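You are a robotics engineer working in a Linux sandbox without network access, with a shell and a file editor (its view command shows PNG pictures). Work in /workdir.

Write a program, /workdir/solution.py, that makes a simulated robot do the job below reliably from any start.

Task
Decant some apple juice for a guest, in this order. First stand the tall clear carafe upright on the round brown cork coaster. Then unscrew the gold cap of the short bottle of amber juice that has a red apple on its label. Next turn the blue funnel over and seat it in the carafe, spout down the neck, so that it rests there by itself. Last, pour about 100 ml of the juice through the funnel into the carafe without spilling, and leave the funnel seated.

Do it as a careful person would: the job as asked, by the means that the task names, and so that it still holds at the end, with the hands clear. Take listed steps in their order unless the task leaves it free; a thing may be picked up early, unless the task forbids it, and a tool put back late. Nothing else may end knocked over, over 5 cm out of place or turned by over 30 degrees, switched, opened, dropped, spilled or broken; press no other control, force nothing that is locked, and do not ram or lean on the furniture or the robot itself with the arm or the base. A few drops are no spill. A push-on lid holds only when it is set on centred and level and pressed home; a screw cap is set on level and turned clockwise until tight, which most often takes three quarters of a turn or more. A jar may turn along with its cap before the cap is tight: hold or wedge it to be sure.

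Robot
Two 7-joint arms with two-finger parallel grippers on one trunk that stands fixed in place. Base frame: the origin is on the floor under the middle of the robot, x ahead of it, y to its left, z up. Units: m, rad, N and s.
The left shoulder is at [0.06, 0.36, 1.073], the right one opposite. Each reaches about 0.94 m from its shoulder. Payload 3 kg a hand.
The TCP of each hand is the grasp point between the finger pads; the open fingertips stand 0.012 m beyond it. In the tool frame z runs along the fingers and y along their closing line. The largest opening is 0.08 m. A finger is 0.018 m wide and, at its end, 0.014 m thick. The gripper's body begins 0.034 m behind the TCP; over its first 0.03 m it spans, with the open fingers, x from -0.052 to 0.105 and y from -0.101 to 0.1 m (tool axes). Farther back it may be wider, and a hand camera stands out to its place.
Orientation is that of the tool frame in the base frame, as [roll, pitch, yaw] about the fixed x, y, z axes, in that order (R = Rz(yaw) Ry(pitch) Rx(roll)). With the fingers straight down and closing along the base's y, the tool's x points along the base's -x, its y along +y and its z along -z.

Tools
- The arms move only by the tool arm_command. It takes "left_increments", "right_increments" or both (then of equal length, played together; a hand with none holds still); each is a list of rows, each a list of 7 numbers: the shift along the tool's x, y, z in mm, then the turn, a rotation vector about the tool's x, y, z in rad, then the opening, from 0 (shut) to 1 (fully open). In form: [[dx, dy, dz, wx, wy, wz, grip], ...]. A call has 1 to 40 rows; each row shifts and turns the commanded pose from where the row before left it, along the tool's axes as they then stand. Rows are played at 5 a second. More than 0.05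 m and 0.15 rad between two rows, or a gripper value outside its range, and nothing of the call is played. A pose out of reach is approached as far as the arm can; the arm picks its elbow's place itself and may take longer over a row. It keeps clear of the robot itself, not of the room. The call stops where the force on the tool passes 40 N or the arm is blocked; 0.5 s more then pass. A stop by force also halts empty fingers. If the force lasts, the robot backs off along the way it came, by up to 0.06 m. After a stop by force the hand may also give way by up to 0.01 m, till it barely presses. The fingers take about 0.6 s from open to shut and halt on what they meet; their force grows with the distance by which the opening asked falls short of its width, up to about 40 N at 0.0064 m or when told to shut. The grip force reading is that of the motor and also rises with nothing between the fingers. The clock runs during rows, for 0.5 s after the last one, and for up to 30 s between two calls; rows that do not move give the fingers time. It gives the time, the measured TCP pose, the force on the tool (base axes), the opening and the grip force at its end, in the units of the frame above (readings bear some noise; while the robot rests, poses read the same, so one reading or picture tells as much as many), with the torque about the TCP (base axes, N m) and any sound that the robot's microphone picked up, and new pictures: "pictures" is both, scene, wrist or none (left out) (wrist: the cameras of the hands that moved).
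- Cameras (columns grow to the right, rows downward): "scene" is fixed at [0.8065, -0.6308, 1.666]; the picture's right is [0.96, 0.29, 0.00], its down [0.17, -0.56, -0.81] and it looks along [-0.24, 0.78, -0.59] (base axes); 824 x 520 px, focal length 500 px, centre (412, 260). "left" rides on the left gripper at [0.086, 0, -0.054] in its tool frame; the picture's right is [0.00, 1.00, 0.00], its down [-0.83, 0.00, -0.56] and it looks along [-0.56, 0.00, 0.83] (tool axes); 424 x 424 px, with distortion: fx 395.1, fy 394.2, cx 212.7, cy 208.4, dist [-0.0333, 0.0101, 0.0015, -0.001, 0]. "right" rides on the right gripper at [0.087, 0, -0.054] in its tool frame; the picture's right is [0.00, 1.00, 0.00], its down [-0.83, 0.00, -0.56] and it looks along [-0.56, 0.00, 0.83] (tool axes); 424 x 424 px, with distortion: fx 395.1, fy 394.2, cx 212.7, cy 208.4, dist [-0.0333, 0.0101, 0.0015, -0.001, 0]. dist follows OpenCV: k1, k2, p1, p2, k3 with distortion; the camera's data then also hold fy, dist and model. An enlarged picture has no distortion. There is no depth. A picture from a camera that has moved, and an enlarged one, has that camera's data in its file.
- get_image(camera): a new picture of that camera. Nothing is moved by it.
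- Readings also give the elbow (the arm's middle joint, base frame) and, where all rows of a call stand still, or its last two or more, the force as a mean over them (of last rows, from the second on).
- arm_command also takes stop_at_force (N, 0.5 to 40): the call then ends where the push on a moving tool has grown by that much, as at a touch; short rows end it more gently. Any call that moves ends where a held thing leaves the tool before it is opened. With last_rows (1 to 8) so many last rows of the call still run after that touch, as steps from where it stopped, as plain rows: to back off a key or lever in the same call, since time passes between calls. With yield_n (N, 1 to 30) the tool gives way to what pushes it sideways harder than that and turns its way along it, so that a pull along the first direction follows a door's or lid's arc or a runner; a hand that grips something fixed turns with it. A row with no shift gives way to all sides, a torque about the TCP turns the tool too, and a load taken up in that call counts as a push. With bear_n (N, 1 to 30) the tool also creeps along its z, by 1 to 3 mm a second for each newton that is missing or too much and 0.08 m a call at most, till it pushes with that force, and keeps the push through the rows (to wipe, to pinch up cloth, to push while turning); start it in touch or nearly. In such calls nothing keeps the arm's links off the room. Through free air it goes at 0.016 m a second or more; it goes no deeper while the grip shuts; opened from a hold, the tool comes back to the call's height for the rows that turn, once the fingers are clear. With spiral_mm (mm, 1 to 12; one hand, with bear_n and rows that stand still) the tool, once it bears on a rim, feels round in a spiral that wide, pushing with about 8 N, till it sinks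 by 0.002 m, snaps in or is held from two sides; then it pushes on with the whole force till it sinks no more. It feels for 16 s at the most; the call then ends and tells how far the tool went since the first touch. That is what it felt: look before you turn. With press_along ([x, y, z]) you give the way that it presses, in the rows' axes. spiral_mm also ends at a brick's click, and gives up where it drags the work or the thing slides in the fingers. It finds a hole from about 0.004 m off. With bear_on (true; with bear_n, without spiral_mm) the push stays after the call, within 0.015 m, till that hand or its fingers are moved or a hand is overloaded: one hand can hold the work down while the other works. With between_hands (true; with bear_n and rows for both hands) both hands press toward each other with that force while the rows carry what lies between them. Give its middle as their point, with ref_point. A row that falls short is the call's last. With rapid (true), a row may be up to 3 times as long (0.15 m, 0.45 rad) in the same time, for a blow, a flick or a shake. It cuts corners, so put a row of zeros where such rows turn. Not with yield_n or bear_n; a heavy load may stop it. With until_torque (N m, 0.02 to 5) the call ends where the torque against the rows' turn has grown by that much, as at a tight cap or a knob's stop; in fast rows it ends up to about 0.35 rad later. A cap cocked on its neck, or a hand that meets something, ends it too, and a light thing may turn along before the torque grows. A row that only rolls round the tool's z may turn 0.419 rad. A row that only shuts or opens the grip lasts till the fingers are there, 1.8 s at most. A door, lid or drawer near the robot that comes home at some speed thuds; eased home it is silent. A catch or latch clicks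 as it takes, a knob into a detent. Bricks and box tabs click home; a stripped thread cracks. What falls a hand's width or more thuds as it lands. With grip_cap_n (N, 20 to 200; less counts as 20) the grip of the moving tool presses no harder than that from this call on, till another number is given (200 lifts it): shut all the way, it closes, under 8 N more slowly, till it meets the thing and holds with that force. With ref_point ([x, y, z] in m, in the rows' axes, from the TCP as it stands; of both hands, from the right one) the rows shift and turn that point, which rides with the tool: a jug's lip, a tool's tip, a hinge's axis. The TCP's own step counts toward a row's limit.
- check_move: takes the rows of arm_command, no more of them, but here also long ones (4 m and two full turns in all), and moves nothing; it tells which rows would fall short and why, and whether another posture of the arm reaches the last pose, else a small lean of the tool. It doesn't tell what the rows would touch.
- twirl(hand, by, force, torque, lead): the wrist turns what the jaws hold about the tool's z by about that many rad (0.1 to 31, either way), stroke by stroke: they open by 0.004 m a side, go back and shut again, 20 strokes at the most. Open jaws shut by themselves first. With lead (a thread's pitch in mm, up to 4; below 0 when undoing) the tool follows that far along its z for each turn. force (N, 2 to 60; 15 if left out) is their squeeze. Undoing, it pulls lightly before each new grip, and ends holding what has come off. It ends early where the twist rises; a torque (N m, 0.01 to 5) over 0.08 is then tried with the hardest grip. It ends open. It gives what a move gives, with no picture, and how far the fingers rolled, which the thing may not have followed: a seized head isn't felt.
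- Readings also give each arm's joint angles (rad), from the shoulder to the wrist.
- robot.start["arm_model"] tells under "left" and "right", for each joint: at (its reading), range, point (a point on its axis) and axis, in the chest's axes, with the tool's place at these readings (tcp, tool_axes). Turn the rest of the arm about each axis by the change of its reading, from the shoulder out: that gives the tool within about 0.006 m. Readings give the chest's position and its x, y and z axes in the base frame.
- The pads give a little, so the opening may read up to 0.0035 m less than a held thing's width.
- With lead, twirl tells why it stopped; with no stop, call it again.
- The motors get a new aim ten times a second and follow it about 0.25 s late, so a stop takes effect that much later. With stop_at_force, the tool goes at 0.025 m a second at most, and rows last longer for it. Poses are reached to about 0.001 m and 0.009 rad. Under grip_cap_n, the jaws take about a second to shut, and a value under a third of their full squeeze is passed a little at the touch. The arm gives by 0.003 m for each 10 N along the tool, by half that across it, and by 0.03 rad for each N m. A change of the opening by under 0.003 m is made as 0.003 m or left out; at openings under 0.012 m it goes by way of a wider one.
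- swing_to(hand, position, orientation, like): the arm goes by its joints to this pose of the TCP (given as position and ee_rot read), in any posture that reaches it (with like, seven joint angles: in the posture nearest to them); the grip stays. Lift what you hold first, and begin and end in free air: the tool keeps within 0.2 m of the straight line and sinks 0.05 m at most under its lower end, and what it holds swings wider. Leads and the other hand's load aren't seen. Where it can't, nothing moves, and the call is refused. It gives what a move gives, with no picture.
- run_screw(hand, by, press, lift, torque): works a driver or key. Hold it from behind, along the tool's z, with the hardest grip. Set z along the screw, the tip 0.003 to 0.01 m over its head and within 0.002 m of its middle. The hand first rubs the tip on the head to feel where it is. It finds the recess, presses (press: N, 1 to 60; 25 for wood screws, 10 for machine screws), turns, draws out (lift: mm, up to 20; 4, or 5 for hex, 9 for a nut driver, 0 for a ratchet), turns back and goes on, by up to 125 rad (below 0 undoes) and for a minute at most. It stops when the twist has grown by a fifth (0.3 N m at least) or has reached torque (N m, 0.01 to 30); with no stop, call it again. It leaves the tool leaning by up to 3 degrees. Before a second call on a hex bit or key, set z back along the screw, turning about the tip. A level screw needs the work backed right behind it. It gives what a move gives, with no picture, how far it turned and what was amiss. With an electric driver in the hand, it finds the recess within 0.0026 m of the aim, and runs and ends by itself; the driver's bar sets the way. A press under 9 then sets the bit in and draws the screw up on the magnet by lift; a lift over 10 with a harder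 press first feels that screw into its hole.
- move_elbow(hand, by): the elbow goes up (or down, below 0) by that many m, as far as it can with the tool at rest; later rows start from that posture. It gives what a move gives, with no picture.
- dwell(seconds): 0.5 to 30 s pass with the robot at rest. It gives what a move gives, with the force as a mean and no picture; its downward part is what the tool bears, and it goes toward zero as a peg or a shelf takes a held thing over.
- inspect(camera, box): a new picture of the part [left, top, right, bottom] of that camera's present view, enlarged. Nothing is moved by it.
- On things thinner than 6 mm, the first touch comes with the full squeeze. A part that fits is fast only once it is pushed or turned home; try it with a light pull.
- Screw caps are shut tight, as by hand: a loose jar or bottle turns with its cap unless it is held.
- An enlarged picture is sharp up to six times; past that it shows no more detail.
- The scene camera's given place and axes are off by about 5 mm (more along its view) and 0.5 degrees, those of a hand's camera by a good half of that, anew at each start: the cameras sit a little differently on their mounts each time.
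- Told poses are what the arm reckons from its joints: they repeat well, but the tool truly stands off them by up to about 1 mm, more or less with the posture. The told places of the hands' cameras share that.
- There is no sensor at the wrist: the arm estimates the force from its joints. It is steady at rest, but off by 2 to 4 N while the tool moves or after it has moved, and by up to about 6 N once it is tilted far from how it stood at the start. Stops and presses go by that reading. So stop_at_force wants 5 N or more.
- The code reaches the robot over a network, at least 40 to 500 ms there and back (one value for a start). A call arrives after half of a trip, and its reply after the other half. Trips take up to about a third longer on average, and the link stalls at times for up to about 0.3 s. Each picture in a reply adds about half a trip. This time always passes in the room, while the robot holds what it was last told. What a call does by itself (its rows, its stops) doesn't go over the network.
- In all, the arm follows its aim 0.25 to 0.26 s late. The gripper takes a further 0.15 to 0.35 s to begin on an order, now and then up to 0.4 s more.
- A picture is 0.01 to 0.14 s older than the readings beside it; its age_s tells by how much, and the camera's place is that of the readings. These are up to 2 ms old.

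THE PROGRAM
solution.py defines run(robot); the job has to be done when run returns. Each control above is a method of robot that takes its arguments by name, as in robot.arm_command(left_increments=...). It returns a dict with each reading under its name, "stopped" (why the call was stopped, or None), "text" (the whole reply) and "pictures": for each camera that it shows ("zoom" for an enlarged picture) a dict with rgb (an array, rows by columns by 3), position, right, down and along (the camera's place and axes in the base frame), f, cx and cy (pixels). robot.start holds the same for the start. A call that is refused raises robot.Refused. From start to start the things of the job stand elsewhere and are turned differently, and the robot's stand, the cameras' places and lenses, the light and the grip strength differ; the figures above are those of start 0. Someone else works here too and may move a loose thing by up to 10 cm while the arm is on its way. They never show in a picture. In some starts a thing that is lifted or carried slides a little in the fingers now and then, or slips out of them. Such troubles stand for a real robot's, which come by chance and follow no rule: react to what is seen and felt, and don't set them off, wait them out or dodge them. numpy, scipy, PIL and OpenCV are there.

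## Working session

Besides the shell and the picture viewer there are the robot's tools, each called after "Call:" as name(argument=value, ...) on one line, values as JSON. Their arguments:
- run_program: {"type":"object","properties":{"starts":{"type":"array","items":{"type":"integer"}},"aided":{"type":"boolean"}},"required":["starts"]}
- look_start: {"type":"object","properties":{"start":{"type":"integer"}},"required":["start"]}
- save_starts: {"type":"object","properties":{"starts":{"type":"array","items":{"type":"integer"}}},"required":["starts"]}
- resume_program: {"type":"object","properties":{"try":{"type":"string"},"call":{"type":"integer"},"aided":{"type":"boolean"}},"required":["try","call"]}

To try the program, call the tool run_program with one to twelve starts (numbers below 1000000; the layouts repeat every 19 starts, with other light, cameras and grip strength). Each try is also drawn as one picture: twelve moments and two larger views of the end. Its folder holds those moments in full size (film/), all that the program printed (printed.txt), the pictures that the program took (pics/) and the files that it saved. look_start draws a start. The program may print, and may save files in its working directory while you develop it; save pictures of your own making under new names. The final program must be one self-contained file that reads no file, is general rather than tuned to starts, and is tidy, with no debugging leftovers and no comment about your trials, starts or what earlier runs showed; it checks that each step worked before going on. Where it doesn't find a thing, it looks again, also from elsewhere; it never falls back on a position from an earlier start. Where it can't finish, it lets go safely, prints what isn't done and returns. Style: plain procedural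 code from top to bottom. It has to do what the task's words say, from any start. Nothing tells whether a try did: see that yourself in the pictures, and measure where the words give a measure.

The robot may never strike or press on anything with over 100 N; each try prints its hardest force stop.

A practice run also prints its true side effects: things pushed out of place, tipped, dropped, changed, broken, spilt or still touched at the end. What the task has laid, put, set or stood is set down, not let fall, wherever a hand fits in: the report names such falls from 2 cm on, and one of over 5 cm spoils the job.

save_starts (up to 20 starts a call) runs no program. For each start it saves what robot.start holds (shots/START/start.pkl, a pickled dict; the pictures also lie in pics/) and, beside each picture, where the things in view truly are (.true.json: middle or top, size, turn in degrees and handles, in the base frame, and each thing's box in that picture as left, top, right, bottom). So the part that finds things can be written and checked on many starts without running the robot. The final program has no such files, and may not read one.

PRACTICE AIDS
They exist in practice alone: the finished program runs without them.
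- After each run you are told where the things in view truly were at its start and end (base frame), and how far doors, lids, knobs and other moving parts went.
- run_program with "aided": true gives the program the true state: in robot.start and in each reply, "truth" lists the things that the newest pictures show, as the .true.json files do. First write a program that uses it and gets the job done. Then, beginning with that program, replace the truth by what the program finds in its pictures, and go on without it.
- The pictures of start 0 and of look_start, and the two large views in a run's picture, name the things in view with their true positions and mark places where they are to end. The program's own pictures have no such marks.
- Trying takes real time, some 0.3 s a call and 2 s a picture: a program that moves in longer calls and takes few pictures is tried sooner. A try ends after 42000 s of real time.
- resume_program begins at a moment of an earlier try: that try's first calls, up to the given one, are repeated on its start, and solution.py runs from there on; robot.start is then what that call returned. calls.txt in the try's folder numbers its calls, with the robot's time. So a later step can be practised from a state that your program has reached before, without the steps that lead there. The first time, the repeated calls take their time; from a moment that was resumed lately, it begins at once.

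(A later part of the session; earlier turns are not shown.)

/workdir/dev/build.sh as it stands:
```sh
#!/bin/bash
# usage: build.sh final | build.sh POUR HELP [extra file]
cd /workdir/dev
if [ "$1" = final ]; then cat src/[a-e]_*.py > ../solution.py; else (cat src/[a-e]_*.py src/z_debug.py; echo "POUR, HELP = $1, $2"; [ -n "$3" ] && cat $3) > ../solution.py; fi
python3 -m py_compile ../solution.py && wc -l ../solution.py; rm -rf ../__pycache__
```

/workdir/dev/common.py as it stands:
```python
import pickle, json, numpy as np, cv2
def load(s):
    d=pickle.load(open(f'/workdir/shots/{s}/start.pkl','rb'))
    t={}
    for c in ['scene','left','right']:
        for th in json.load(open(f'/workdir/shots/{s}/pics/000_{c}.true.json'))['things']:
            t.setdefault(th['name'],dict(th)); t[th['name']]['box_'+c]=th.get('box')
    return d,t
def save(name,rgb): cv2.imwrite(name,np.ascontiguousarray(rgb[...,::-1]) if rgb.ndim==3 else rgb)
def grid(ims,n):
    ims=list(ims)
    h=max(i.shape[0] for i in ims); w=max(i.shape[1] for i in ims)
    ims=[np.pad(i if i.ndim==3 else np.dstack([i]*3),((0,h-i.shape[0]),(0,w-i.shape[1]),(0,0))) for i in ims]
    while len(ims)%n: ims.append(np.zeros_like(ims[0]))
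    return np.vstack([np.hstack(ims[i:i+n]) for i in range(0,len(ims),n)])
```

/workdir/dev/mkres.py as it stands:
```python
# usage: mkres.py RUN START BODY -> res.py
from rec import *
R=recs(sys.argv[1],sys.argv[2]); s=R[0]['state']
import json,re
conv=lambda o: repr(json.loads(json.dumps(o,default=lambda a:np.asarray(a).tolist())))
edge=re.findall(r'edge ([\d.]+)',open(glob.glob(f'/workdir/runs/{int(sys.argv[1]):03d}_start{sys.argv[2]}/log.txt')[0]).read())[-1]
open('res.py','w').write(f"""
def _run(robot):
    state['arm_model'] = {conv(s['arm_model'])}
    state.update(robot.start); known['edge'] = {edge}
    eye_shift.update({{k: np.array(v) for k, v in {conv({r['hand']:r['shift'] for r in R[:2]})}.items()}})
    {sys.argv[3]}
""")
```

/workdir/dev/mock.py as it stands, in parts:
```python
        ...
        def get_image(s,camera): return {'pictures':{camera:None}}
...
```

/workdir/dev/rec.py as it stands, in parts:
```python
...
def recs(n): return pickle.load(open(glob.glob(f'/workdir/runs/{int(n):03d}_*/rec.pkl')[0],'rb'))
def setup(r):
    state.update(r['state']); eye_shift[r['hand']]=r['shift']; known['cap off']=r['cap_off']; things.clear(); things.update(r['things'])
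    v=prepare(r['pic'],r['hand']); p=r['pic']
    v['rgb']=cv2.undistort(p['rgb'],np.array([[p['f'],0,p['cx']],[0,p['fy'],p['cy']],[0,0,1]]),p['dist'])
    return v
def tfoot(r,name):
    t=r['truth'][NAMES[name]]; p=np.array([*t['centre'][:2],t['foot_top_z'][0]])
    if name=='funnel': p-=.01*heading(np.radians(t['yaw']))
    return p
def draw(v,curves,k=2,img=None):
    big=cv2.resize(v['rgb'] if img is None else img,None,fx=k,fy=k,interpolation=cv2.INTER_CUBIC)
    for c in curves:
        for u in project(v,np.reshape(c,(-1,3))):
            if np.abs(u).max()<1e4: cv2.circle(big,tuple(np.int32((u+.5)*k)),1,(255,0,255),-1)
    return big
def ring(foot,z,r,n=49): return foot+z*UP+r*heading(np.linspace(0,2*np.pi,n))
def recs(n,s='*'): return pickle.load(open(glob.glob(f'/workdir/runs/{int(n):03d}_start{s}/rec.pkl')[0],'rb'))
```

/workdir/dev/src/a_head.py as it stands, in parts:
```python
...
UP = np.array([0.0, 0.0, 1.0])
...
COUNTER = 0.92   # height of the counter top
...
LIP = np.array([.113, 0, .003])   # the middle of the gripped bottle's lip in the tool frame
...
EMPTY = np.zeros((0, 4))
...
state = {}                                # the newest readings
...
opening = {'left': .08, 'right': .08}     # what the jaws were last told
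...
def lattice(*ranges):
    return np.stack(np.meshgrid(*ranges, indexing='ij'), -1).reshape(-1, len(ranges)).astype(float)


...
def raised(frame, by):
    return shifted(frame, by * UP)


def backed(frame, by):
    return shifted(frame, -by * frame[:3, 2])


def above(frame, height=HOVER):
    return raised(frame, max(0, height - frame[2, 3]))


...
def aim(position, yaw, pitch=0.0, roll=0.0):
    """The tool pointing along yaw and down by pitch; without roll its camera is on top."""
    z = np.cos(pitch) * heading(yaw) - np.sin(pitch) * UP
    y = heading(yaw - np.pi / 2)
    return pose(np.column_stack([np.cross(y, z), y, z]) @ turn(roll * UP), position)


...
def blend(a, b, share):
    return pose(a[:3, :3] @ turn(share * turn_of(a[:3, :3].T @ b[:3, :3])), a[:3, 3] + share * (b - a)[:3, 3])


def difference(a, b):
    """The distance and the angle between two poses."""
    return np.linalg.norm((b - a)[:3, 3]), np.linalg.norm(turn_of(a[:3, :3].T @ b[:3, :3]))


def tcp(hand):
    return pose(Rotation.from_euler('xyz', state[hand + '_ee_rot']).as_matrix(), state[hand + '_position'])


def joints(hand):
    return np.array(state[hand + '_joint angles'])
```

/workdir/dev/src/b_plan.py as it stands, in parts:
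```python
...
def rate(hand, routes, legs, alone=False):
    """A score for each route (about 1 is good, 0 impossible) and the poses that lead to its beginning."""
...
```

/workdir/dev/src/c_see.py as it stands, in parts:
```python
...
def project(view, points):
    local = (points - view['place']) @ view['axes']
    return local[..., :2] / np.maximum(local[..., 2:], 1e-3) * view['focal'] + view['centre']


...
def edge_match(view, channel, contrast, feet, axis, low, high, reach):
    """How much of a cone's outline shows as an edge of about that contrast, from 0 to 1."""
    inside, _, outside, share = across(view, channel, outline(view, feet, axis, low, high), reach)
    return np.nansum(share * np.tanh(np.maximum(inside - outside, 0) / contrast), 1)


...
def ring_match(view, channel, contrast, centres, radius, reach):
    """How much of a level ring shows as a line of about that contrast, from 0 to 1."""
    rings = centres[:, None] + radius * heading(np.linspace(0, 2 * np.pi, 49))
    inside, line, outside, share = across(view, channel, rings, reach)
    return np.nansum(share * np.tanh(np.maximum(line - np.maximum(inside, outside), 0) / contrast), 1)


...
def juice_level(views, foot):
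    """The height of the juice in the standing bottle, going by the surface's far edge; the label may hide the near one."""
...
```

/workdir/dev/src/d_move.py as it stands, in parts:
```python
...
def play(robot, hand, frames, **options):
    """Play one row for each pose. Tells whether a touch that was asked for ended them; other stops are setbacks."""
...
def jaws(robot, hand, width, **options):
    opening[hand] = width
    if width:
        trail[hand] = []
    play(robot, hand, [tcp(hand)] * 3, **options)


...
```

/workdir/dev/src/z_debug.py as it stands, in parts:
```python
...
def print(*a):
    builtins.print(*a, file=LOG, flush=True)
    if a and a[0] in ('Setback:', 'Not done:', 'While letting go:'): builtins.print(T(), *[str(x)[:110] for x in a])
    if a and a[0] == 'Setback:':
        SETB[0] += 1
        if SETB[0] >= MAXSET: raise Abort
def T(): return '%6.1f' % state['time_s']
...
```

Call:
run_program(starts=[0,3,4,6,7,8,10,11], aided=true)

```text
start 0: the program crashed; ended at 239 s after 96 calls; force stops 0; side effects: funnel on the floor; picture: runs/018_start0/film.png
truly, at the start (base frame, m): carafe middle [0.645, -0.03, 1.045], turned -90.0 degrees; coaster middle [0.729, 0.086, 0.923], turned -177.0 degrees; apple juice bottle middle [0.795, 0.304, 1.016], turned -71.0 degrees; funnel middle [0.765, -0.16, 0.982], turned -90.0 degrees
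truly, at the end (base frame, m): carafe middle [0.729, 0.085, 1.051], turned -96.0 degrees; coaster middle [0.729, 0.086, 0.923], turned -177.0 degrees; apple juice bottle middle [0.794, 0.304, 1.016], turned -72.0 degrees; funnel middle [2.53, -0.56, 0.031], turned -64.0 degrees; bar spoon middle [0.94, -0.011, 0.932], turned -95.0 degrees; ice tongs middle [0.908, -0.415, 0.931], turned -87.0 degrees; cocktail strainer middle [1.044, -0.289, 0.927], turned -82.0 degrees; measuring teaspoon middle [0.899, 0.235, 0.923], turned -81.0 degrees; measuring tablespoon middle [0.983, 0.226, 0.925], turned -86.0 degrees
  ~~~~~~~~~~~~~~~~~~^^^^^^^
  File "solution.py", line 976, in seat_funnel
    insert_funnel(robot, hand_funnel_over(robot, turn_funnel(robot)))
                                                 ~~~~~~~~~~~^^^^^^^
  File "solution.py", line 898, in turn_funnel
    move(robot, 'right', way[:4], step=.02, arc=.1)
    ~~~~^^^^^^^^^^^^^^^^^^^^^^^^^^^^^^^^^^^^^^^^^^^
  File "solution.py", line 525, in move
    touched = play(robot, hand, frames[1:], **options)
  File "solution.py", line 1150, in play
    try: return _play(robot, hand, frames, **k)
                ~~~~~^^^^^^^^^^^^^^^^^^^^^^^^^^
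  File "solution.py", line 512, in play
    raise Setback(why)
<run_path>.Setback: stopped in row 33 (right hand): the held thing left the tool; the commanded pose is now the measured one

During handling of the above exception, another exception occurred:

Traceback (most recent call last):
  File "solution.py", line 1180, in run
    try: _run(robot)
         ~~~~^^^^^^^
  File "solution.py", line 1093, in run
    let_go(robot, hand)
    ~~~~~~^^^^^^^^^^^^^
  File "solution.py", line 610, in let_go
    action()
    ~~~~~~^^
  File "solution.py", line 607, in <lambda>
    lambda: tcp(hand)[2, 3] < HOVER - .02 and withdraw(robot, hand),
                                              ~~~~~~~~^^^^^^^^^^^^^
  File "solution.py", line 593, in withdraw
    route = set_out(robot, hand, 'draw back', options, [({}, EMPTY), (besides(), EMPTY)])
  File "solution.py", line 1133, in set_out
    route = _choose(robot, hand, purpose, options, *a, **k)
  File "solution.py", line 557, in set_out
    move(robot, hand, leads[best], step=.04, arc=.14)
    ~~~~^^^^^^^^^^^^^^^^^^^^^^^^^^^^^^^^^^^^^^^^^^^^^
  File "solution.py", line 525, in move
    touched = play(robot, hand, frames[1:], **options)
  File "solution.py", line 1153, in play
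    if extra or state['stopped'] or 'stop_at_force' in k: print(T(), '  >>', hand, (state['stopped'] or '')[:70], extra, 'to go', ((frames[-1] - tcp(hand))[:3, 3] * 1000).round(1), 'at', tcp(hand)[:3, 3], 'F', state[hand + '_ft_force'], 'w', state[hand + '_grip_width'])
                                                                                                                                    ~~~~~~^^^^
IndexError: list index out of range

start 3: the program ran to its end; ended at 390 s after 160 calls; force stops 0; side effects: none; picture: runs/018_start3/film.png
truly, at the start (base frame, m): carafe middle [0.595, -0.03, 1.045], turned -90.0 degrees; coaster middle [0.67, 0.136, 0.923], turned 145.0 degrees; apple juice bottle middle [0.727, 0.484, 1.016], turned 9.0 degrees; funnel middle [0.715, -0.16, 0.982], turned -90.0 degrees; apple juice bottle cap middle [0.727, 0.484, 1.106], turned 9.0 degrees
truly, at the end (base frame, m): carafe middle [0.665, 0.135, 1.051], turned -90.0 degrees; coaster middle [0.67, 0.136, 0.923], turned 145.0 degrees; apple juice bottle middle [0.726, 0.483, 1.016], turned 0.0 degrees; funnel middle [0.656, 0.127, 1.154], turned -153.0 degrees
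 173.8 Setback: stopped in row 20 (right hand): the held thing left the tool; the commanded pose is now the measured one

start 4: the program ran to its end; ended at 414 s after 155 calls; force stops 0; side effects: none; picture: runs/018_start4/film.png
truly, at the start (base frame, m): carafe middle [0.545, -0.13, 1.045], turned -90.0 degrees; coaster middle [0.677, 0.039, 0.923], turned 136.0 degrees; apple juice bottle middle [0.697, 0.367, 1.016], turned -153.0 degrees; funnel middle [0.665, -0.26, 0.982], turned -90.0 degrees; apple juice bottle cap middle [0.697, 0.367, 1.106], turned -153.0 degrees
truly, at the end (base frame, m): carafe middle [0.672, 0.039, 1.051], turned -70.0 degrees; coaster middle [0.677, 0.039, 0.923], turned 136.0 degrees; apple juice bottle middle [0.694, 0.382, 1.016], turned -140.0 degrees; funnel middle [0.661, 0.035, 1.154], turned -164.0 degrees

start 6: the program ran to its end; ended at 357 s after 155 calls; force stops 0; side effects: none; picture: runs/018_start6/film.png
truly, at the start (base frame, m): carafe middle [0.645, -0.03, 1.045], turned -90.0 degrees; coaster middle [0.826, 0.065, 0.923], turned -140.0 degrees; apple juice bottle middle [0.64, 0.451, 1.016], turned 69.0 degrees; funnel middle [0.765, -0.16, 0.982], turned -90.0 degrees
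truly, at the end (base frame, m): carafe middle [0.824, 0.061, 1.051], turned -86.0 degrees; coaster middle [0.826, 0.065, 0.923], turned -140.0 degrees; apple juice bottle middle [0.637, 0.449, 1.016], turned 72.0 degrees; funnel middle [0.819, 0.052, 1.153], turned -121.0 degrees

start 7: the program ran to its end; ended at 377 s after 156 calls; force stops 0; side effects: none; picture: runs/018_start7/film.png
truly, at the start (base frame, m): carafe middle [0.595, -0.03, 1.045], turned -90.0 degrees; coaster middle [0.734, 0.095, 0.923], turned -53.0 degrees; apple juice bottle middle [0.579, 0.377, 1.016], turned 30.0 degrees; funnel middle [0.715, -0.16, 0.982], turned -90.0 degrees; apple juice bottle cap middle [0.579, 0.377, 1.106], turned 30.0 degrees
truly, at the end (base frame, m): carafe middle [0.73, 0.097, 1.051], turned -90.0 degrees; coaster middle [0.734, 0.095, 0.923], turned -53.0 degrees; apple juice bottle middle [0.578, 0.375, 1.016], turned 29.0 degrees; funnel middle [0.723, 0.087, 1.154], turned -121.0 degrees

start 8: the program ran to its end; ended at 345 s after 157 calls; force stops 0; side effects: none; picture: runs/018_start8/film.png
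truly, at the start (base frame, m): carafe middle [0.595, -0.13, 1.045], turned -90.0 degrees; coaster middle [0.775, -0.09, 0.923], turned -47.0 degrees; apple juice bottle middle [0.701, 0.133, 1.016], turned -2.0 degrees; funnel middle [0.715, -0.26, 0.982], turned -90.0 degrees; apple juice bottle cap middle [0.701, 0.133, 1.106], turned -2.0 degrees
truly, at the end (base frame, m): carafe middle [0.771, -0.09, 1.051], turned -110.0 degrees; coaster middle [0.775, -0.09, 0.923], turned -47.0 degrees; apple juice bottle middle [0.701, 0.135, 1.016], turned -1.0 degrees; funnel middle [0.765, -0.1, 1.154], turned -120.0 degrees

start 10: the program ran to its end; ended at 386 s after 159 calls; force stops 0; side effects: none; picture: runs/018_start10/film.png
truly, at the start (base frame, m): carafe middle [0.595, -0.03, 1.045], turned -90.0 degrees; coaster middle [0.627, 0.294, 0.923], turned -45.0 degrees; apple juice bottle middle [0.687, 0.493, 1.016], turned -102.0 degrees; funnel middle [0.715, -0.16, 0.982], turned -90.0 degrees; apple juice bottle cap middle [0.687, 0.493, 1.106], turned -102.0 degrees
truly, at the end (base frame, m): carafe middle [0.626, 0.293, 1.051], turned -30.0 degrees; coaster middle [0.627, 0.294, 0.923], turned -44.0 degrees; apple juice bottle middle [0.696, 0.504, 1.016], turned -82.0 degrees; funnel middle [0.615, 0.294, 1.153], turned 165.0 degrees

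start 11: the program ran to its end; ended at 379 s after 168 calls; force stops 0; side effects: none; picture: runs/018_start11/film.png
truly, at the start (base frame, m): carafe middle [0.595, -0.08, 1.045], turned -90.0 degrees; coaster middle [0.638, 0.116, 0.923], turned -55.0 degrees; apple juice bottle middle [0.661, 0.363, 1.016], turned 105.0 degrees; funnel middle [0.715, -0.21, 0.982], turned -90.0 degrees; apple juice bottle cap middle [0.661, 0.363, 1.106], turned 105.0 degrees
truly, at the end (base frame, m): carafe middle [0.636, 0.115, 1.051], turned -90.0 degrees; coaster middle [0.638, 0.116, 0.923], turned -55.0 degrees; apple juice bottle middle [0.662, 0.359, 1.016], turned 105.0 degrees; funnel middle [0.623, 0.114, 1.154], turned 180.0 degrees
```

```bash
cd /workdir/runs; sed -n '/take the funnel/,$p' 018_start0/log.txt | cut -c1-220 | head -8; echo; grep -B5 -A12 "Setback" 018_start3/log.txt | grep -v notice | cut -c1-220; echo; for s in 0 3 4 6 7 8 10 11; do echo == $s; grep -E ">>|lip|level" 018_start$s/log.txt | sed 's/stopped in row \([0-9]*\) ([a-z]* hand): the force on the tool changed by as muc\?h\?/touch \1/' | sed 's/ at \[[^]]*\]//; s/ F \[[^]]*\]//' | cut -c1-130; done
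```

```text
 221.5 plan right take the funnel [(0.76, -0.15, 1.02, 45), (0.71, -0.21, 1.42, 59)] [ 0.2 -0.2 -0.1  1.9  1.7  0.7  1.4]
 224.3    truth apple juice bottle cap [0.644, -0.102, 1.107] -> [0.742, -0.352, 0.93] tilt 0
 224.3 notice funnel [15] [0.41 0.41] [ 0.766 -0.149  0.92 ] err [ 1.1 11.1]
 225.9 notice funnel [16] [0.26 0.26] [ 0.768 -0.148  0.92 ] err [ 2.7 12.3]
 230.4 grip right funnel 0.0162 [-1.8, -5.0, 0.3]
 237.4   >> right stopped in row 33 (right hand): the held thing left the tool; the comm ['heard: thud'] to go [ 0.   0.3 -0.1] at [ 0.76  -0.123  1.125] F [-1.5, -3.7, 0.5] w 0.0
Setback: stopped in row 33 (right hand): the held thing left the tool; the commanded pose is now the measured one
 239.2   >> right  ['heard: thud'] to go [ 0.1 -0.2  0. ] at [ 0.76  -0.123  1.125] F [-1.7, -4.2, 1.0] w 0.0795

 128.2 twirl it has come off its thread and is still held 0.0304 [0.5, -0.3, 1.4] [-1.9, -1.5, -1.3]
 163.0   >> right  [] to go [ 0.1  0.3 -0.4] at [ 0.585 -0.05   1.144] F [-0.3, 0.6, 0.5] w 0.0304
 168.8 plan right lay the cap down [(0.59, -0.3, 0.96, -118), (0.59, -0.3, 0.96, -118)] [ 0.3  0.2  0.2  1.6 -0.   1.4 -0.5]
 173.8   >> right stopped in row 20 (right hand): the held thing left the tool; the comm ['heard: thud'] to go [   1.6   -0.5 -115. ] at [ 0.586 -0.299  1.07 ] F [-0.6, 0.2, 2.5] w 0.0034
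Setback: stopped in row 20 (right hand): the held thing left the tool; the commanded pose is now the measured one
 181.5   >> right  [] to go [-0.3 -0.1 -0. ] at [ 0.587 -0.299  0.934] F [0.1, 0.6, 3.0] w 0.0
 183.7 plan right draw back [(0.47, -0.31, 1.42, 0), (0.47, -0.31, 1.42, 0)] [ 0.1  0.1  0.   2.3 -0.   0.7 -1. ]
 204.2   >> left stopped in row 12 (left hand): the force on the tool changed by as muc [] to go [ -0.2   0.1 -13.1] at [0.725 0.483 1.005] F [0.8, -2.2, -4.8] w 0.0573
 208.1 plan left draw back [(0.67, 0.43, 1.42, 45), (0.67, 0.43, 1.42, 45)] [ 0.1  0.4 -0.1  2.1 -2.2  1.1 -0.5]
 218.8    truth apple juice bottle [0.585, -0.05, 1.017] -> [0.726, 0.485, 1.016] tilt 0
 240.7 plan right take the funnel [(0.71, -0.15, 1.02, 45), (0.68, -0.22, 1.42, 75)] [ 0.2 -0.3 -0.1  2.   1.7  0.6  1.4]
 243.6    truth apple juice bottle cap [0.585, -0.05, 1.107] -> [0.611, -0.459, 0.935] tilt 90

== 0
  48.8   >> right touch 13 [] to go [-0.7 -0.3 -8.5] w 0.0549
  99.6   >> left touch 15 [] to go [-0.9  0.4 -7.8] w 0.0588
 151.6   >> right  [] to go [ 0.1  0.3 -1. ] w 0.0303
 167.1   >> right touch 15 [] to go [ 0.   1.5 -7.1] w 0.0303
 189.3   >> left touch 14 [] to go [-0.3 -0.9 -8.7] w 0.0591
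 237.4   >> right stopped in row 33 (right hand): the held thing left the tool; the comm ['heard: thud'] to go [ 0.   0.3 -0.1] w 
 239.2   >> right  ['heard: thud'] to go [ 0.1 -0.2  0. ] w 0.0795
== 3
  53.6   >> right touch 15 [] to go [ 0.  -0.4 -8. ] w 0.055
 108.0   >> left touch 14 [] to go [ 0.9 -0.1 -8.1] w 0.058
 163.0   >> right  [] to go [ 0.1  0.3 -0.4] w 0.0304
 173.8   >> right stopped in row 20 (right hand): the held thing left the tool; the comm ['heard: thud'] to go [   1.6   -0.5 -115
 181.5   >> right  [] to go [-0.3 -0.1 -0. ] w 0.0
 204.2   >> left touch 12 [] to go [ -0.2   0.1 -13.1] w 0.0573
 305.7   >> left  [] to go [-0.1 -0.1 -1.5] w 0.0029
 347.0 level [22, 23] 0.0880 [0.088, 0.0875] 204 ml
 354.5 true lip [0.111 0.    0.007] 1
 354.5 lip 24 [0.107 0.    0.009] [0.517]
 371.9   >> left touch 9 [] to go [ -0.3   1.  -17.6] w 0.0573
 384.9 level [26, 27] 0.0840 [0.084, 0.0835] 194 ml
== 4
  56.1   >> right touch 13 [] to go [ 0.2 -0.5 -8. ] w 0.0547
 113.2   >> left touch 14 [] to go [-0.4 -0.8 -8.6] w 0.059
 171.2   >> right  [] to go [ 0.3  0.3 -0.6] w 0.0295
 187.9   >> right touch 14 [] to go [ 0.2 -0.3 -8.4] w 0.0295
 211.7   >> left touch 14 [] to go [ 0.2 -0.5 -8.4] w 0.059
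 322.1   >> left  [] to go [ 0.6 -0.3 -1.1] w 0.0031
 368.6 level [22, 23] 0.1120 [0.112, 0.1125] 262 ml
 375.5 true lip [ 0.113 -0.    -0.001] 1
 375.5 lip 24 [0.113 0.    0.003] [0.016]
 393.5   >> left touch 14 [] to go [-0.9 -0.4 -7.9] w 0.059
 407.3 level [26, 27] 0.1140 [0.114, 0.1135] 266 ml
== 6
  47.5   >> right touch 14 [] to go [ 0.5  0.1 -7.8] w 0.0549
  95.7   >> left touch 13 [] to go [  0.   -0.6 -10.8] w 0.0573
 147.7   >> right  [] to go [-0.1  0.2  0.1] w 0.0295
 164.7   >> right touch 13 [] to go [  0.5   0.7 -10. ] w 0.0294
 181.1   >> left touch 4 [] to go [  0.2   0.  -28.3] w 0.0578
 275.4   >> left  [] to go [-0.5 -0.7  0.4] w 0.0029
 315.5 level [22, 23] 0.0960 [0.0965, 0.0955] 224 ml
 322.5 true lip [0.113 0.    0.004] 0
 322.5 lip 24 [0.113 0.    0.003] [0.003]
 340.1   >> left touch 16 [] to go [ 0.7 -0.4 -7.6] w 0.0579
 351.5 level [26, 27] 0.0970 [0.09, 0.096] 226 ml
== 7
  54.5   >> right touch 13 [] to go [-0.3 -0.8 -8.2] w 0.0548
 105.9   >> left touch 15 [] to go [-0.8 -1.1 -8. ] w 0.059
 159.9   >> right  [] to go [ 0.   0.  -0.7] w 0.0307
 175.8   >> right touch 15 [] to go [-0.2 -0.3 -7.3] w 0.0307
 195.7   >> left touch 13 [] to go [-0.4  0.2 -8.7] w 0.059
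 294.9   >> left  [] to go [ 0.1 -0.2 -0.9] w 0.0044
 336.9 level [22, 23] 0.1025 [0.1025, 0.102] 239 ml
 342.5 true lip [ 0.115 -0.001  0.009] 0
 342.5 lip 24 [0.116 0.    0.005] [0.367]
 358.4   >> left touch 14 [] to go [-0.2  0.2 -8.1] w 0.0573
 371.3 level [26, 27] 0.1025 [0.102, 0.103] 239 ml
== 8
  49.3   >> right touch 14 [] to go [-0.   0.6 -8.2] w 0.0551
  96.0   >> left touch 13 [] to go [-0.5 -0.1 -7.4] w 0.0577
 147.7   >> right  [] to go [ 0.7 -0.2  0.3] w 0.0304
 163.6   >> right touch 15 [] to go [-0.4  0.4 -7.5] w 0.0304
 178.5   >> left touch 13 [] to go [-0.1  0.3 -8.8] w 0.0575
 270.9   >> left  [] to go [ 0.2 -0.3 -0.1] w 0.0029
 310.2 level [22, 23] 0.0990 [0.099, 0.0985] 231 ml
 314.4 true lip [0.112 0.    0.004] 0
 314.4 lip 24 [0.113 0.    0.003] [0.074]
 328.4   >> left touch 14 [] to go [-0.4 -0.3 -8.1] w 0.0575
 339.9 level [26, 27] 0.0980 [0.0985, 0.0975] 228 ml
== 10
  56.6   >> right touch 14 [] to go [ 0.5  1.2 -7.8] w 0.0545
 110.4   >> left touch 14 [] to go [-0.  -0.  -8.7] w 0.0579
 165.2   >> right  [] to go [-0.1  0.1  0.4] w 0.0305
 183.0   >> right touch 15 [] to go [ 0.6 -0.1 -6.7] w 0.0305
 205.7   >> left touch 15 [] to go [ 0.2 -0.9 -8.3] w 0.0576
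 307.1   >> left  [] to go [-0.8  0.1  0.2] w 0.0046
 348.9 level [22, 23] 0.0950 [0.095, 0.0945] 221 ml
 353.2 true lip [ 0.114 -0.    -0.   ] 0
 353.2 lip 24 [0.113 0.    0.003] [0.019]
 367.5   >> left touch 14 [] to go [-0.5 -1.2 -8. ] w 0.0577
 379.7 level [26, 27] 0.0960 [0.0965, 0.0955] 224 ml
== 11
  53.1   >> right touch 15 [] to go [-0.5  0.8 -8.4] w 0.055
 104.9   >> left touch 14 [] to go [ 0.1 -0.2 -8.2] w 0.0573
 156.7   >> right  [] to go [0.2 0.  0.3] w 0.03
 172.9   >> right touch 14 [] to go [-0.1  0.5 -7.5] w 0.03
 195.2   >> left touch 14 [] to go [-1.   0.8 -7.2] w 0.0573
 300.7   >> left  [] to go [ 0.  -0.6  0.3] w 0.0045
 341.7 level [23, 24] 0.1085 [0.1085, 0.104] 254 ml
 346.8 true lip [0.113 0.001 0.002] 1
 346.8 lip 25 [0.11  0.    0.002] [0.275]
 361.8   >> left touch 14 [] to go [ 0.1 -0.3 -7.6] w 0.0575
 373.8 level [27, 28] 0.1110 [0.106, 0.1105] 260 ml
```

```bash
cd /workdir/runs && grep -h "end; real" 018_*/log.txt | cut -c1-40; ls -l --time-style=full-iso 018_*/log.txt | awk '{print $7,$9}'; tail -8 018_start0/calls.txt; ls 018_start0/film; cd ../dev; cat > t10.py <<'E'
from rec import *
ims=[]
for s in (3,4,6,7,8,10,11):
    for r in recs(18,s):
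        if 'lip' in r['asked']:
            v=setup(r); ims.append(draw(v,[ring(tfoot(r,'bottle'),.193,.02,13)],k=1))
save('m.png',grid(ims,4))
E
python3 t10.py
```

```text
 239.2 end; real 351 s edge 0.582 {'left
 385.7 end; real 541 s edge 0.532 {'left
 378.3 end; real 556 s edge 0.528 {'left
 389.8 end; real 569 s edge 0.528 {'left
 412.6 end; real 568 s edge 0.480 {'left
 356.5 end; real 539 s edge 0.578 {'left
 376.4 end; real 539 s edge 0.528 {'left
 345.1 end; real 526 s edge 0.530 {'left
16:28:39.006832894 018_start0/log.txt
16:31:26.830839972 018_start10/log.txt
16:32:04.710841570 018_start11/log.txt
16:32:17.254842099 018_start3/log.txt
16:32:17.890842126 018_start4/log.txt
16:31:24.354839868 018_start6/log.txt
16:31:25.010839896 018_start7/log.txt
16:31:11.394839321 018_start8/log.txt
89 224.4 s get_image
90 225.9 s arm_command
91 226.0 s get_image
92 228.6 s arm_command
93 230.4 s arm_command
94 237.4 s arm_command
95 239.2 s arm_command
96 239.3 s check_move
00_0s.png
01_14s.png
02_32s.png
03_45s.png
04_59s.png
05_75s.png
06_95s.png
07_108s.png
08_150s.png
09_167s.png
10_216s.png
11_239s.png
```

View /workdir/dev/m.png

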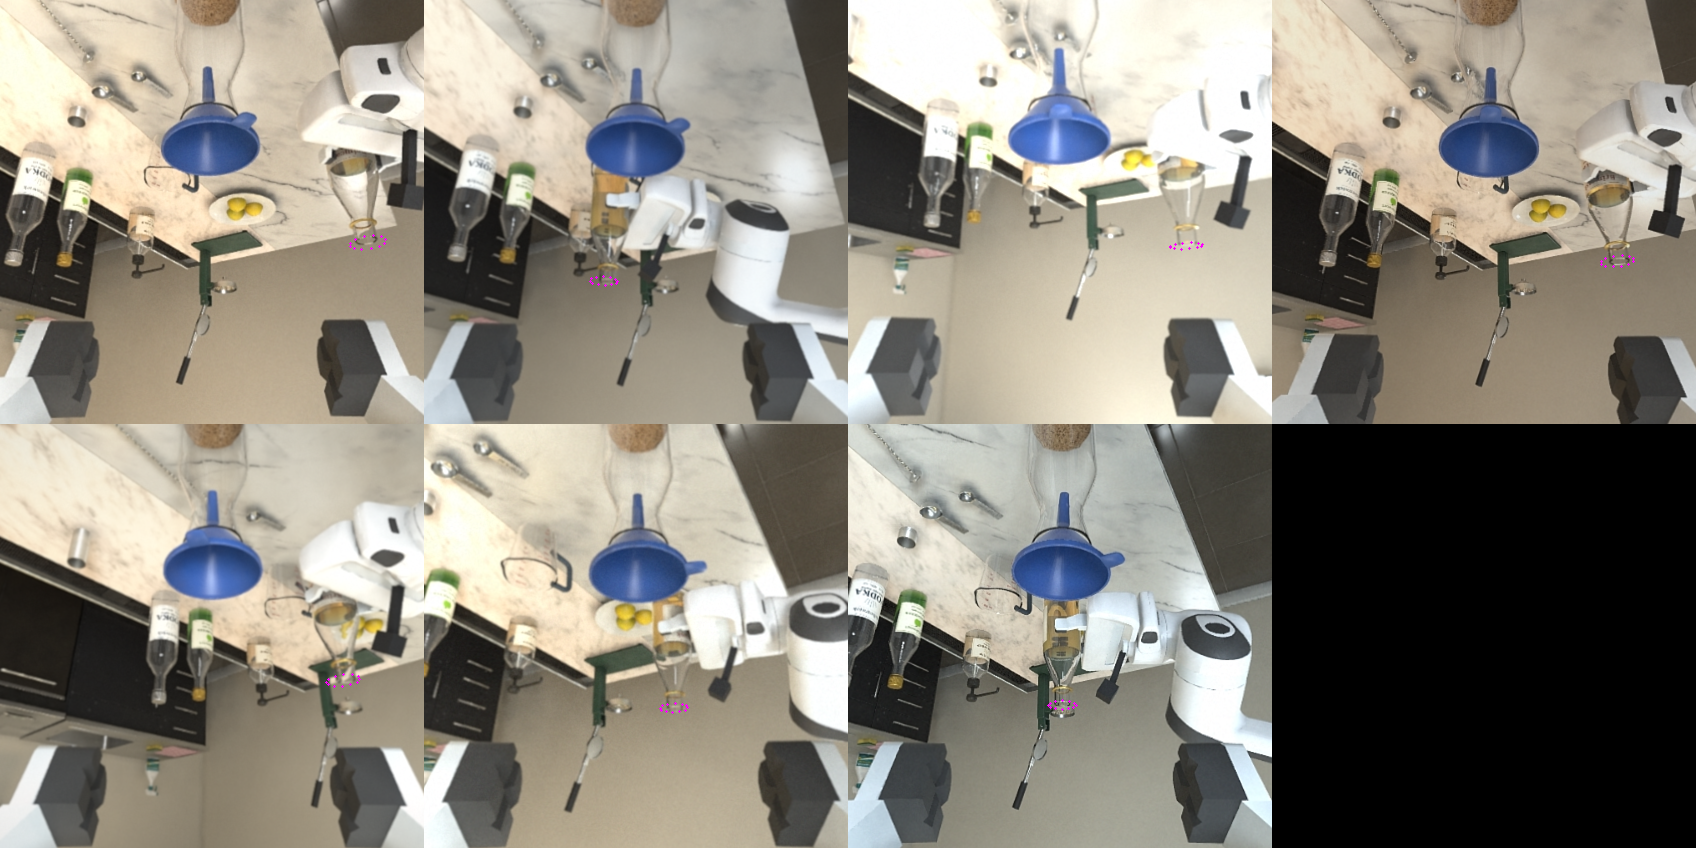

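```bash
cd /workdir/dev && python3 mkres.py 18 0 "probe(robot)" && cat >> res.py <<'E'
def probe(robot):
    opening['right'] = 0; g = tcp('right'); mouth = np.array([.762, -.12, COUNTER + .3])
    for roll in (-np.pi, np.pi):
        turning = [backed(aim(mouth - .095 * UP, np.radians(60), 0, part * roll), .003) for part in (0, .5, 1)]
        goals = [above(g, mouth[2] - .095)] + turning
        if rate('right', [[g] + goals], [({}, EMPTY)] * 4)[0][0] > .1: break
    frames = [g]
    for goal in goals:
        d, a = difference(frames[-1], goal); n = 1 + int(max(d / .02, a / .1)); frames += [blend(frames[-1], goal, k / n) for k in range(1, n + 1)]
    print(len(frames), roll)
    for k in range(1, len(frames), 5):
        try: play(robot, 'right', frames[k:k + 5], pictures='both')
        except Setback: pass
        print(T(), k, state['right_grip_width'], state['right_gripper_force'], tcp('right')[:3, 3], [t for t in state['truth'] if t['name'] == 'funnel'])
E
./build.sh 0 0 res.py
```

```text
1204 ../solution.py
```

Call:
resume_program(try="018_start0", call=93, aided=true)

```text
start 0: the program ran to its end; ended at 245 s after 9 calls; force stops 0; side effects: funnel is still touched; picture: runs/019_start0/film.png
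truly, at the start (base frame, m): carafe middle [0.645, -0.03, 1.045], turned -90.0 degrees; coaster middle [0.729, 0.086, 0.923], turned -177.0 degrees; apple juice bottle middle [0.795, 0.304, 1.016], turned -71.0 degrees; funnel middle [0.765, -0.16, 0.982], turned -90.0 degrees
truly, at the end (base frame, m): carafe middle [0.729, 0.085, 1.051], turned -96.0 degrees; coaster middle [0.729, 0.086, 0.923], turned -177.0 degrees; apple juice bottle middle [0.794, 0.304, 1.016], turned -72.0 degrees; funnel middle [0.751, -0.127, 1.161], turned -165.0 degrees; bar spoon middle [0.94, -0.011, 0.932], turned -95.0 degrees; apple juice bottle cap middle [0.742, -0.352, 0.93], turned 90.0 degrees; measuring teaspoon middle [0.899, 0.235, 0.923], turned -81.0 degrees; measuring tablespoon middle [0.983, 0.226, 0.925], turned -86.0 degrees
```

```bash
cd /workdir/dev && cut -c1-220 ../runs/019_start0/log.txt; ls ../runs/019_start0/pics | grep png | tr '\n' ' '
```

```text
42 -3.141592653589793
 232.1 1 0.0162 39.8 [ 0.766 -0.15   1.107] [{'name': 'funnel', 'centre': [0.765, -0.161, 1.075], 'size': [0.135, 0.115, 0.125], 'yaw': -90.0, 'tilt': 0, 'foot_top_z': [1.011, 1.138]}]
 233.8 6 0.0162 40.2 [ 0.76  -0.122  1.125] [{'name': 'funnel', 'centre': [0.766, -0.135, 1.094], 'size': [0.135, 0.115, 0.125], 'yaw': -76.0, 'tilt': 5, 'foot_top_z': [1.023, 1.164]}]
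 235.4 11 0.0162 39.6 [ 0.76  -0.123  1.125] [{'name': 'funnel', 'centre': [0.777, -0.142, 1.102], 'size': [0.135, 0.115, 0.125], 'yaw': -80.0, 'tilt': 33, 'foot_top_z': [1.001, 1.203]}]
 237.1 16 0.0162 39.8 [ 0.76  -0.123  1.124] [{'name': 'funnel', 'centre': [0.784, -0.146, 1.115], 'size': [0.135, 0.115, 0.125], 'yaw': -94.0, 'tilt': 62, 'foot_top_z': [1.008, 1.223]}]
 238.8 21 0.0162 39.9 [ 0.76  -0.122  1.125] [{'name': 'funnel', 'centre': [0.784, -0.146, 1.132], 'size': [0.135, 0.115, 0.125], 'yaw': -120.0, 'tilt': 90, 'foot_top_z': [1.044, 1.22]}]
 240.4 26 0.0162 40.0 [ 0.761 -0.123  1.125] [{'name': 'funnel', 'centre': [0.782, -0.144, 1.147], 'size': [0.135, 0.115, 0.125], 'yaw': -145.0, 'tilt': 118, 'foot_top_z': [1.04, 1.255]}]
 242.1 31 0.0162 39.5 [ 0.76  -0.122  1.125] [{'name': 'funnel', 'centre': [0.768, -0.136, 1.158], 'size': [0.135, 0.115, 0.125], 'yaw': -160.0, 'tilt': 146, 'foot_top_z': [1.057, 1.259]}]
 243.9 36 0.0162 40.1 [ 0.76  -0.123  1.124] [{'name': 'funnel', 'centre': [0.754, -0.129, 1.16], 'size': [0.135, 0.115, 0.125], 'yaw': -165.0, 'tilt': 174, 'foot_top_z': [1.089, 1.231]}]
 244.8 41 0.0162 39.6 [ 0.76  -0.122  1.126] [{'name': 'funnel', 'centre': [0.75, -0.125, 1.161], 'size': [0.135, 0.115, 0.125], 'yaw': -165.0, 'tilt': 180, 'foot_top_z': [1.098, 1.224]}]
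 244.8 end; real 26 s edge 0.582 {'left': array([0.001, 0.001, 0.002]), 'right': array([-0.008, -0.   ,  0.006])}
119_right.png 119_scene.png 120_right.png 120_scene.png 121_right.png 121_scene.png 122_right.png 122_scene.png 123_right.png 123_scene.png 124_right.png 124_scene.png 125_right.png 125_scene.png 126_right.png 126_scene.png 127_right.png 127_scene.png 
```

```bash
cd /workdir/dev && grep -E " (99|10[0-9])\.[0-9] s" ../runs/018_start0/calls.txt; python3 mkres.py 18 0 "pass" && ./build.sh 0 0 res.py; python3 - <<'E'
from rec import *
for s in (4,10):
    last=None
    for r in recs(18,s):
        t=r['truth'].get('apple juice bottle')
        if t and (t['centre'],t['yaw'])!=last:
            last=(t['centre'],t['yaw']); print(s,'%.0f'%r['state']['time_s'],r['hand'],last,t['tilt'],np.round(r['state']['left_position'],3))
E
```

```text
50 99.6 s arm_command
51 100.4 s arm_command
52 102.0 s arm_command
53 103.3 s arm_command
54 104.3 s arm_command
55 104.4 s get_image
56 108.0 s arm_command
1190 ../solution.py
4 6 left ([0.697, 0.367, 1.016], -153.0) 0 [0.334 0.354 1.455]
4 120 left ([0.537, -0.099, 1.016], 167.0) 0 [ 0.468 -0.087  1.055]
4 132 right ([0.537, -0.098, 1.017], 167.0) 0 [ 0.538 -0.099  1.001]
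4 227 left ([0.697, 0.367, 1.016], -153.0) 0 [0.334 0.354 1.456]
4 376 right ([0.802, 0.181, 1.213], -167.0) 1 [0.802 0.18  1.196]
4 380 right ([0.733, 0.113, 1.228], 177.0) 55 [0.743 0.122 1.218]
4 400 left ([0.694, 0.382, 1.016], -140.0) 0 [0.638 0.403 1.056]
10 8 left ([0.687, 0.493, 1.016], -102.0) 0 [0.386 0.354 1.455]
10 116 left ([0.588, 0.053, 1.016], -122.0) 0 [0.545 0.106 1.055]
10 126 right ([0.589, 0.054, 1.017], -122.0) 0 [0.589 0.052 1.   ]
10 220 left ([0.688, 0.495, 1.016], -103.0) 0 [0.386 0.353 1.456]
10 353 right ([0.674, 0.48, 1.214], -87.0) 0 [0.674 0.48  1.197]
10 357 right ([0.648, 0.387, 1.229], -76.0) 55 [0.651 0.4   1.22 ]
10 374 left ([0.696, 0.504, 1.016], -82.0) 0 [0.628 0.53  1.055]
```

Call:
resume_program(try="018_start0", call=48, aided=true)

```text
start 0: the program ran to its end; ended at 95 s after 0 calls; force stops 0; side effects: apple juice is still touched; picture: runs/020_start0/film.png
truly, at the start (base frame, m): carafe middle [0.645, -0.03, 1.045], turned -90.0 degrees; coaster middle [0.729, 0.086, 0.923], turned -177.0 degrees; apple juice bottle middle [0.795, 0.304, 1.016], turned -71.0 degrees; funnel middle [0.765, -0.16, 0.982], turned -90.0 degrees
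truly, at the end (base frame, m): carafe middle [0.729, 0.085, 1.051], turned -96.0 degrees; coaster middle [0.729, 0.086, 0.923], turned -177.0 degrees; apple juice bottle middle [0.616, -0.069, 1.038], turned -91.0 degrees; funnel middle [0.765, -0.16, 0.982], turned -90.0 degrees; apple juice bottle cap middle [0.616, -0.069, 1.128], turned -91.0 degrees; bar spoon middle [0.94, -0.011, 0.932], turned -95.0 degrees; measuring teaspoon middle [0.899, 0.235, 0.923], turned -81.0 degrees; ice tongs middle [0.908, -0.415, 0.931], turned -87.0 degrees
```

```bash
cd /workdir/runs; for s in 4 10; do grep -E "take the bottle|grip left bottle|>> left|notice bottle \[2[2-7]\]|truth apple juice bottle \[" 018_start$s/log.txt | tail -10 | sed 's/stopped in row \([0-9]*\) ([a-z]* hand): the force on the tool changed by as muc\?h\?/touch \1/' | cut -c1-170; echo; done
```

```text
 322.1   >> left  [] to go [ 0.6 -0.3 -1.1] at [0.673 0.08  1.193] F [1.6, -1.4, -0.1] w 0.0031
 355.8 plan left take the bottle [(0.69, 0.37, 1.0, -29), (0.76, 0.14, 1.25, -45)] [ 0.  -0.5 -0.2  2.1  1.6  0.7  1.4]
 359.1 notice bottle [22] [0.6 0.6] [0.7   0.366 0.92 ] err [ 2.6 -1. ]
 362.4 notice bottle [23] [0.48 0.48] [0.7   0.366 0.92 ] err [ 3.4 -1. ]
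 368.6 grip left bottle 0.059 [-4.8, -2.6, -2.8]
 375.5    truth apple juice bottle [0.697, 0.367, 1.016] -> [0.802, 0.181, 1.213] tilt 1
 380.1    truth apple juice bottle [0.802, 0.181, 1.213] -> [0.733, 0.113, 1.228] tilt 55
 393.5   >> left touch 14 [] to go [-0.9 -0.4 -7.9] at [0.699 0.367 1.   ] F [-0.5, -1.7, -5.9] w 0.059
 400.1    truth apple juice bottle [0.733, 0.113, 1.228] -> [0.694, 0.382, 1.016] tilt 0
 402.2 notice bottle [26] [0.58 0.58] [0.695 0.383 0.92 ] err [0.7 0.9]

 307.1   >> left  [] to go [-0.8  0.1  0.2] at [0.637 0.333 1.193] F [-2.2, -2.0, 1.6] w 0.0046
 337.2 plan left take the bottle [(0.68, 0.5, 1.0, -29), (0.66, 0.42, 1.25, -14)] [ 0.  -0.4 -0.5  2.   1.5  1.   1.4]
 340.3 notice bottle [22] [0.7 0.7] [0.692 0.494 0.92 ] err [ 4.  -1.4]
 343.1 notice bottle [23] [0.53 0.52] [0.691 0.493 0.92 ] err [ 3.3 -1.8]
 348.9 grip left bottle 0.0577 [-3.1, -1.6, 3.2]
 353.2    truth apple juice bottle [0.688, 0.495, 1.016] -> [0.674, 0.48, 1.214] tilt 0
 357.2    truth apple juice bottle [0.674, 0.48, 1.214] -> [0.648, 0.387, 1.229] tilt 55
 367.5   >> left touch 14 [] to go [-0.5 -1.2 -8. ] at [0.689 0.496 0.999] F [-2.7, -0.6, 2.9] w 0.0577
 373.6    truth apple juice bottle [0.648, 0.387, 1.229] -> [0.696, 0.504, 1.016] tilt 0
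 375.2 notice bottle [26] [0.54 0.55] [0.697 0.503 0.92 ] err [ 0.5 -1.1]
```

Call:
resume_program(try="018_start0", call=54, aided=true)

```text
start 0: the program ran to its end; ended at 104 s after 0 calls; force stops 0; side effects: none; picture: runs/021_start0/film.png
truly, at the start (base frame, m): carafe middle [0.645, -0.03, 1.045], turned -90.0 degrees; coaster middle [0.729, 0.086, 0.923], turned -177.0 degrees; apple juice bottle middle [0.795, 0.304, 1.016], turned -71.0 degrees; funnel middle [0.765, -0.16, 0.982], turned -90.0 degrees
truly, at the end (base frame, m): carafe middle [0.729, 0.085, 1.051], turned -96.0 degrees; coaster middle [0.729, 0.086, 0.923], turned -177.0 degrees; apple juice bottle middle [0.642, -0.1, 1.016], turned -89.0 degrees; funnel middle [0.765, -0.16, 0.982], turned -90.0 degrees; apple juice bottle cap middle [0.642, -0.1, 1.106], turned -89.0 degrees; bar spoon middle [0.94, -0.011, 0.932], turned -95.0 degrees
```

```bash
cd /workdir/dev && grep -E " (39[0-9]|400)\.[0-9] s" ../runs/018_start4/calls.txt; python3 mkres.py 18 4 "probe(robot)" && cat >> res.py <<'E'
def probe(robot):
    def tell(w):
        r = robot.get_image(camera='left'); t = [t for t in r['truth'] if t['name'] == 'apple juice bottle']
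        print(T(), w, state['left_grip_width'], tcp('left')[:3, 3], state['left_ft_force'], joints('left').round(2), t and (t[0]['centre'], t[0]['yaw'], t[0]['tilt']))
    opening['left'] = 0; tell('touch')
    play(robot, 'left', [raised(tcp('left'), -.001)]); tell('down')
    jaws(robot, 'left', .08); tell('open')
    for k in range(5): play(robot, 'left', [backed(tcp('left'), .014)]); tell('back')
E
./build.sh 0 0 res.py
```

```text
143 393.5 s arm_command
144 394.6 s arm_command
145 396.5 s arm_command
146 398.4 s arm_command
147 400.1 s arm_command
148 400.5 s get_image
1198 ../solution.py
```

Call:
resume_program(try="018_start4", call=143, aided=true)

```text
start 4: the program ran to its end; ended at 407 s after 15 calls; force stops 0; side effects: none; picture: runs/022_start4/film.png
truly, at the start (base frame, m): carafe middle [0.545, -0.13, 1.045], turned -90.0 degrees; coaster middle [0.677, 0.039, 0.923], turned 136.0 degrees; apple juice bottle middle [0.697, 0.367, 1.016], turned -153.0 degrees; funnel middle [0.665, -0.26, 0.982], turned -90.0 degrees; apple juice bottle cap middle [0.697, 0.367, 1.106], turned -153.0 degrees
truly, at the end (base frame, m): carafe middle [0.672, 0.039, 1.051], turned -70.0 degrees; coaster middle [0.677, 0.039, 0.923], turned 136.0 degrees; apple juice bottle middle [0.696, 0.38, 1.016], turned -144.0 degrees; funnel middle [0.661, 0.035, 1.154], turned -164.0 degrees; measuring jug middle [0.87, 0.323, 0.974], turned -78.0 degrees; lemon half middle [0.865, 0.625, 0.932], turned -90.0 degrees; measuring teaspoon middle [0.799, 0.135, 0.923], turned -81.0 degrees; lemon half middle [0.835, 0.677, 0.932], turned 50.0 degrees; side plate middle [0.865, 0.66, 0.93], turned -90.0 degrees; lemon half middle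 [0.895, 0.677, 0.932], turned -20.0 degrees; measuring tablespoon middle [0.882, 0.126, 0.925], turned -86.0 degrees; single shot measure middle [0.985, 0.125, 0.933], turned -100.0 degrees
```

```bash
cd /workdir/dev && cut -c1-200 $(ls -d ../runs/*_start4 | tail -1)/log.txt
```

```text
 393.5 touch 0.059 [0.699 0.367 1.   ] [-0.5, -1.7, -5.9] [ 0.09  0.29 -0.27  2.28  2.37  1.18  0.45] ([0.698, 0.368, 1.017], -153.0, 0)
 395.1 down 0.059 [0.699 0.367 1.   ] [-1.1, -1.7, -4.2] [ 0.09  0.29 -0.27  2.28  2.37  1.18  0.45] ([0.698, 0.368, 1.017], -153.0, 0)
 397.6 open 0.0799 [0.699 0.367 0.998] [-2.3, -0.5, -2.1] [ 0.09  0.29 -0.27  2.28  2.37  1.18  0.45] ([0.701, 0.378, 1.016], -158.0, 0)
 399.2 back 0.0799 [0.687 0.374 0.999] [0.1, 2.0, -1.0] [ 0.08  0.27 -0.28  2.31  2.35  1.2   0.44] ([0.699, 0.379, 1.017], -151.0, 0)
 401.1 back 0.0799 [0.674 0.381 0.999] [-2.2, -1.3, -2.3] [ 0.06  0.25 -0.29  2.35  2.33  1.22  0.44] ([0.696, 0.38, 1.016], -144.0, 0)
 402.7 back 0.0799 [0.662 0.388 0.999] [-1.4, 0.4, -1.4] [ 0.05  0.22 -0.3   2.39  2.31  1.23  0.44] ([0.696, 0.38, 1.016], -144.0, 0)
 404.5 back 0.0799 [0.65  0.396 0.999] [-2.2, -0.3, -2.5] [ 0.04  0.2  -0.31  2.42  2.29  1.25  0.43] ([0.696, 0.38, 1.016], -144.0, 0)
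 406.2 back 0.0799 [0.638 0.403 0.999] [-2.9, -0.2, -2.5] [ 0.02  0.18 -0.32  2.45  2.26  1.26  0.43] ([0.696, 0.38, 1.016], -144.0, 0)
 406.2 end; real 13 s edge 0.480 {'left': array([ 0.003,  0.004, -0.001]), 'right': array([ 0.002,  0.   , -0.001])}
```

```bash
cd /workdir/dev && cat > t11.py <<'E'
from rec import *
ims=[]
for s in (3,4,6,7,8,10,11):
    for i,r in enumerate(recs(18,s)):
        if 'lip' in r['asked']:
            v=setup(r); tool=tcp('left'); t=r['truth']['apple juice bottle']; tl=(np.linalg.inv(tool)@[*(np.array(t['centre'])+.0965*UP),1])[:3]
            lips=LIP+lattice(np.arange(-.045,.012,.0007),[0],np.arange(-.025,.025,.0007)); P=lips@tool[:3,:3].T+tool[:3,3]
            o=[]
            for sc in (ring_match(v,'warm',.15,P-.0215*UP,.013,.003),edge_match(v,'warm',.2,P,UP,(-.024,.0165),(-.019,.0165),.002)):
                b=sc.argmax(); far=np.linalg.norm(project(v,P)-project(v,P[b]),axis=1)>9
                o.append('%.2f (next %.2f) err %s'%(sc[b],sc[far].max(),((lips[b]-tl)*1000)[[0,2]].round(0)))
            print(s,*o,sep=' | ')
        a=[x for x in r['asked'] if x[0]=='level']
        if a and s in (6,11):
            v=setup(r); l=juice_level([v],a[0][1]); c=np.int32(project(v,a[0][1]+l*UP)*2); im=draw(v,[ring(a[0][1],l,.0278,25)],k=2); ims.append(im[c[1]-170:c[1]+130,c[0]-170:c[0]+170])
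save('m.png',grid(ims,4))
E
python3 t11.py
```

```text
3 | 0.59 (next 0.18) err [-4.  2.] | 0.60 (next 0.23) err [-4.  2.]
4 | 0.22 (next 0.12) err [ 0. -5.] | 0.78 (next 0.35) err [-1. -5.]
6 | 0.21 (next 0.16) err [-1. -1.] | 0.59 (next 0.36) err [-3. -2.]
7 | 0.47 (next 0.18) err [ 2. -4.] | 0.59 (next 0.27) err [ 2. -3.]
8 | 0.35 (next 0.15) err [ 1. -4.] | 0.76 (next 0.51) err [ 0. -4.]
10 | 0.22 (next 0.09) err [ 3. -2.] | 0.69 (next 0.26) err [ 2. -2.]
11 | 0.33 (next 0.11) err [-2.  0.] | 0.79 (next 0.33) err [-3.  0.]
```

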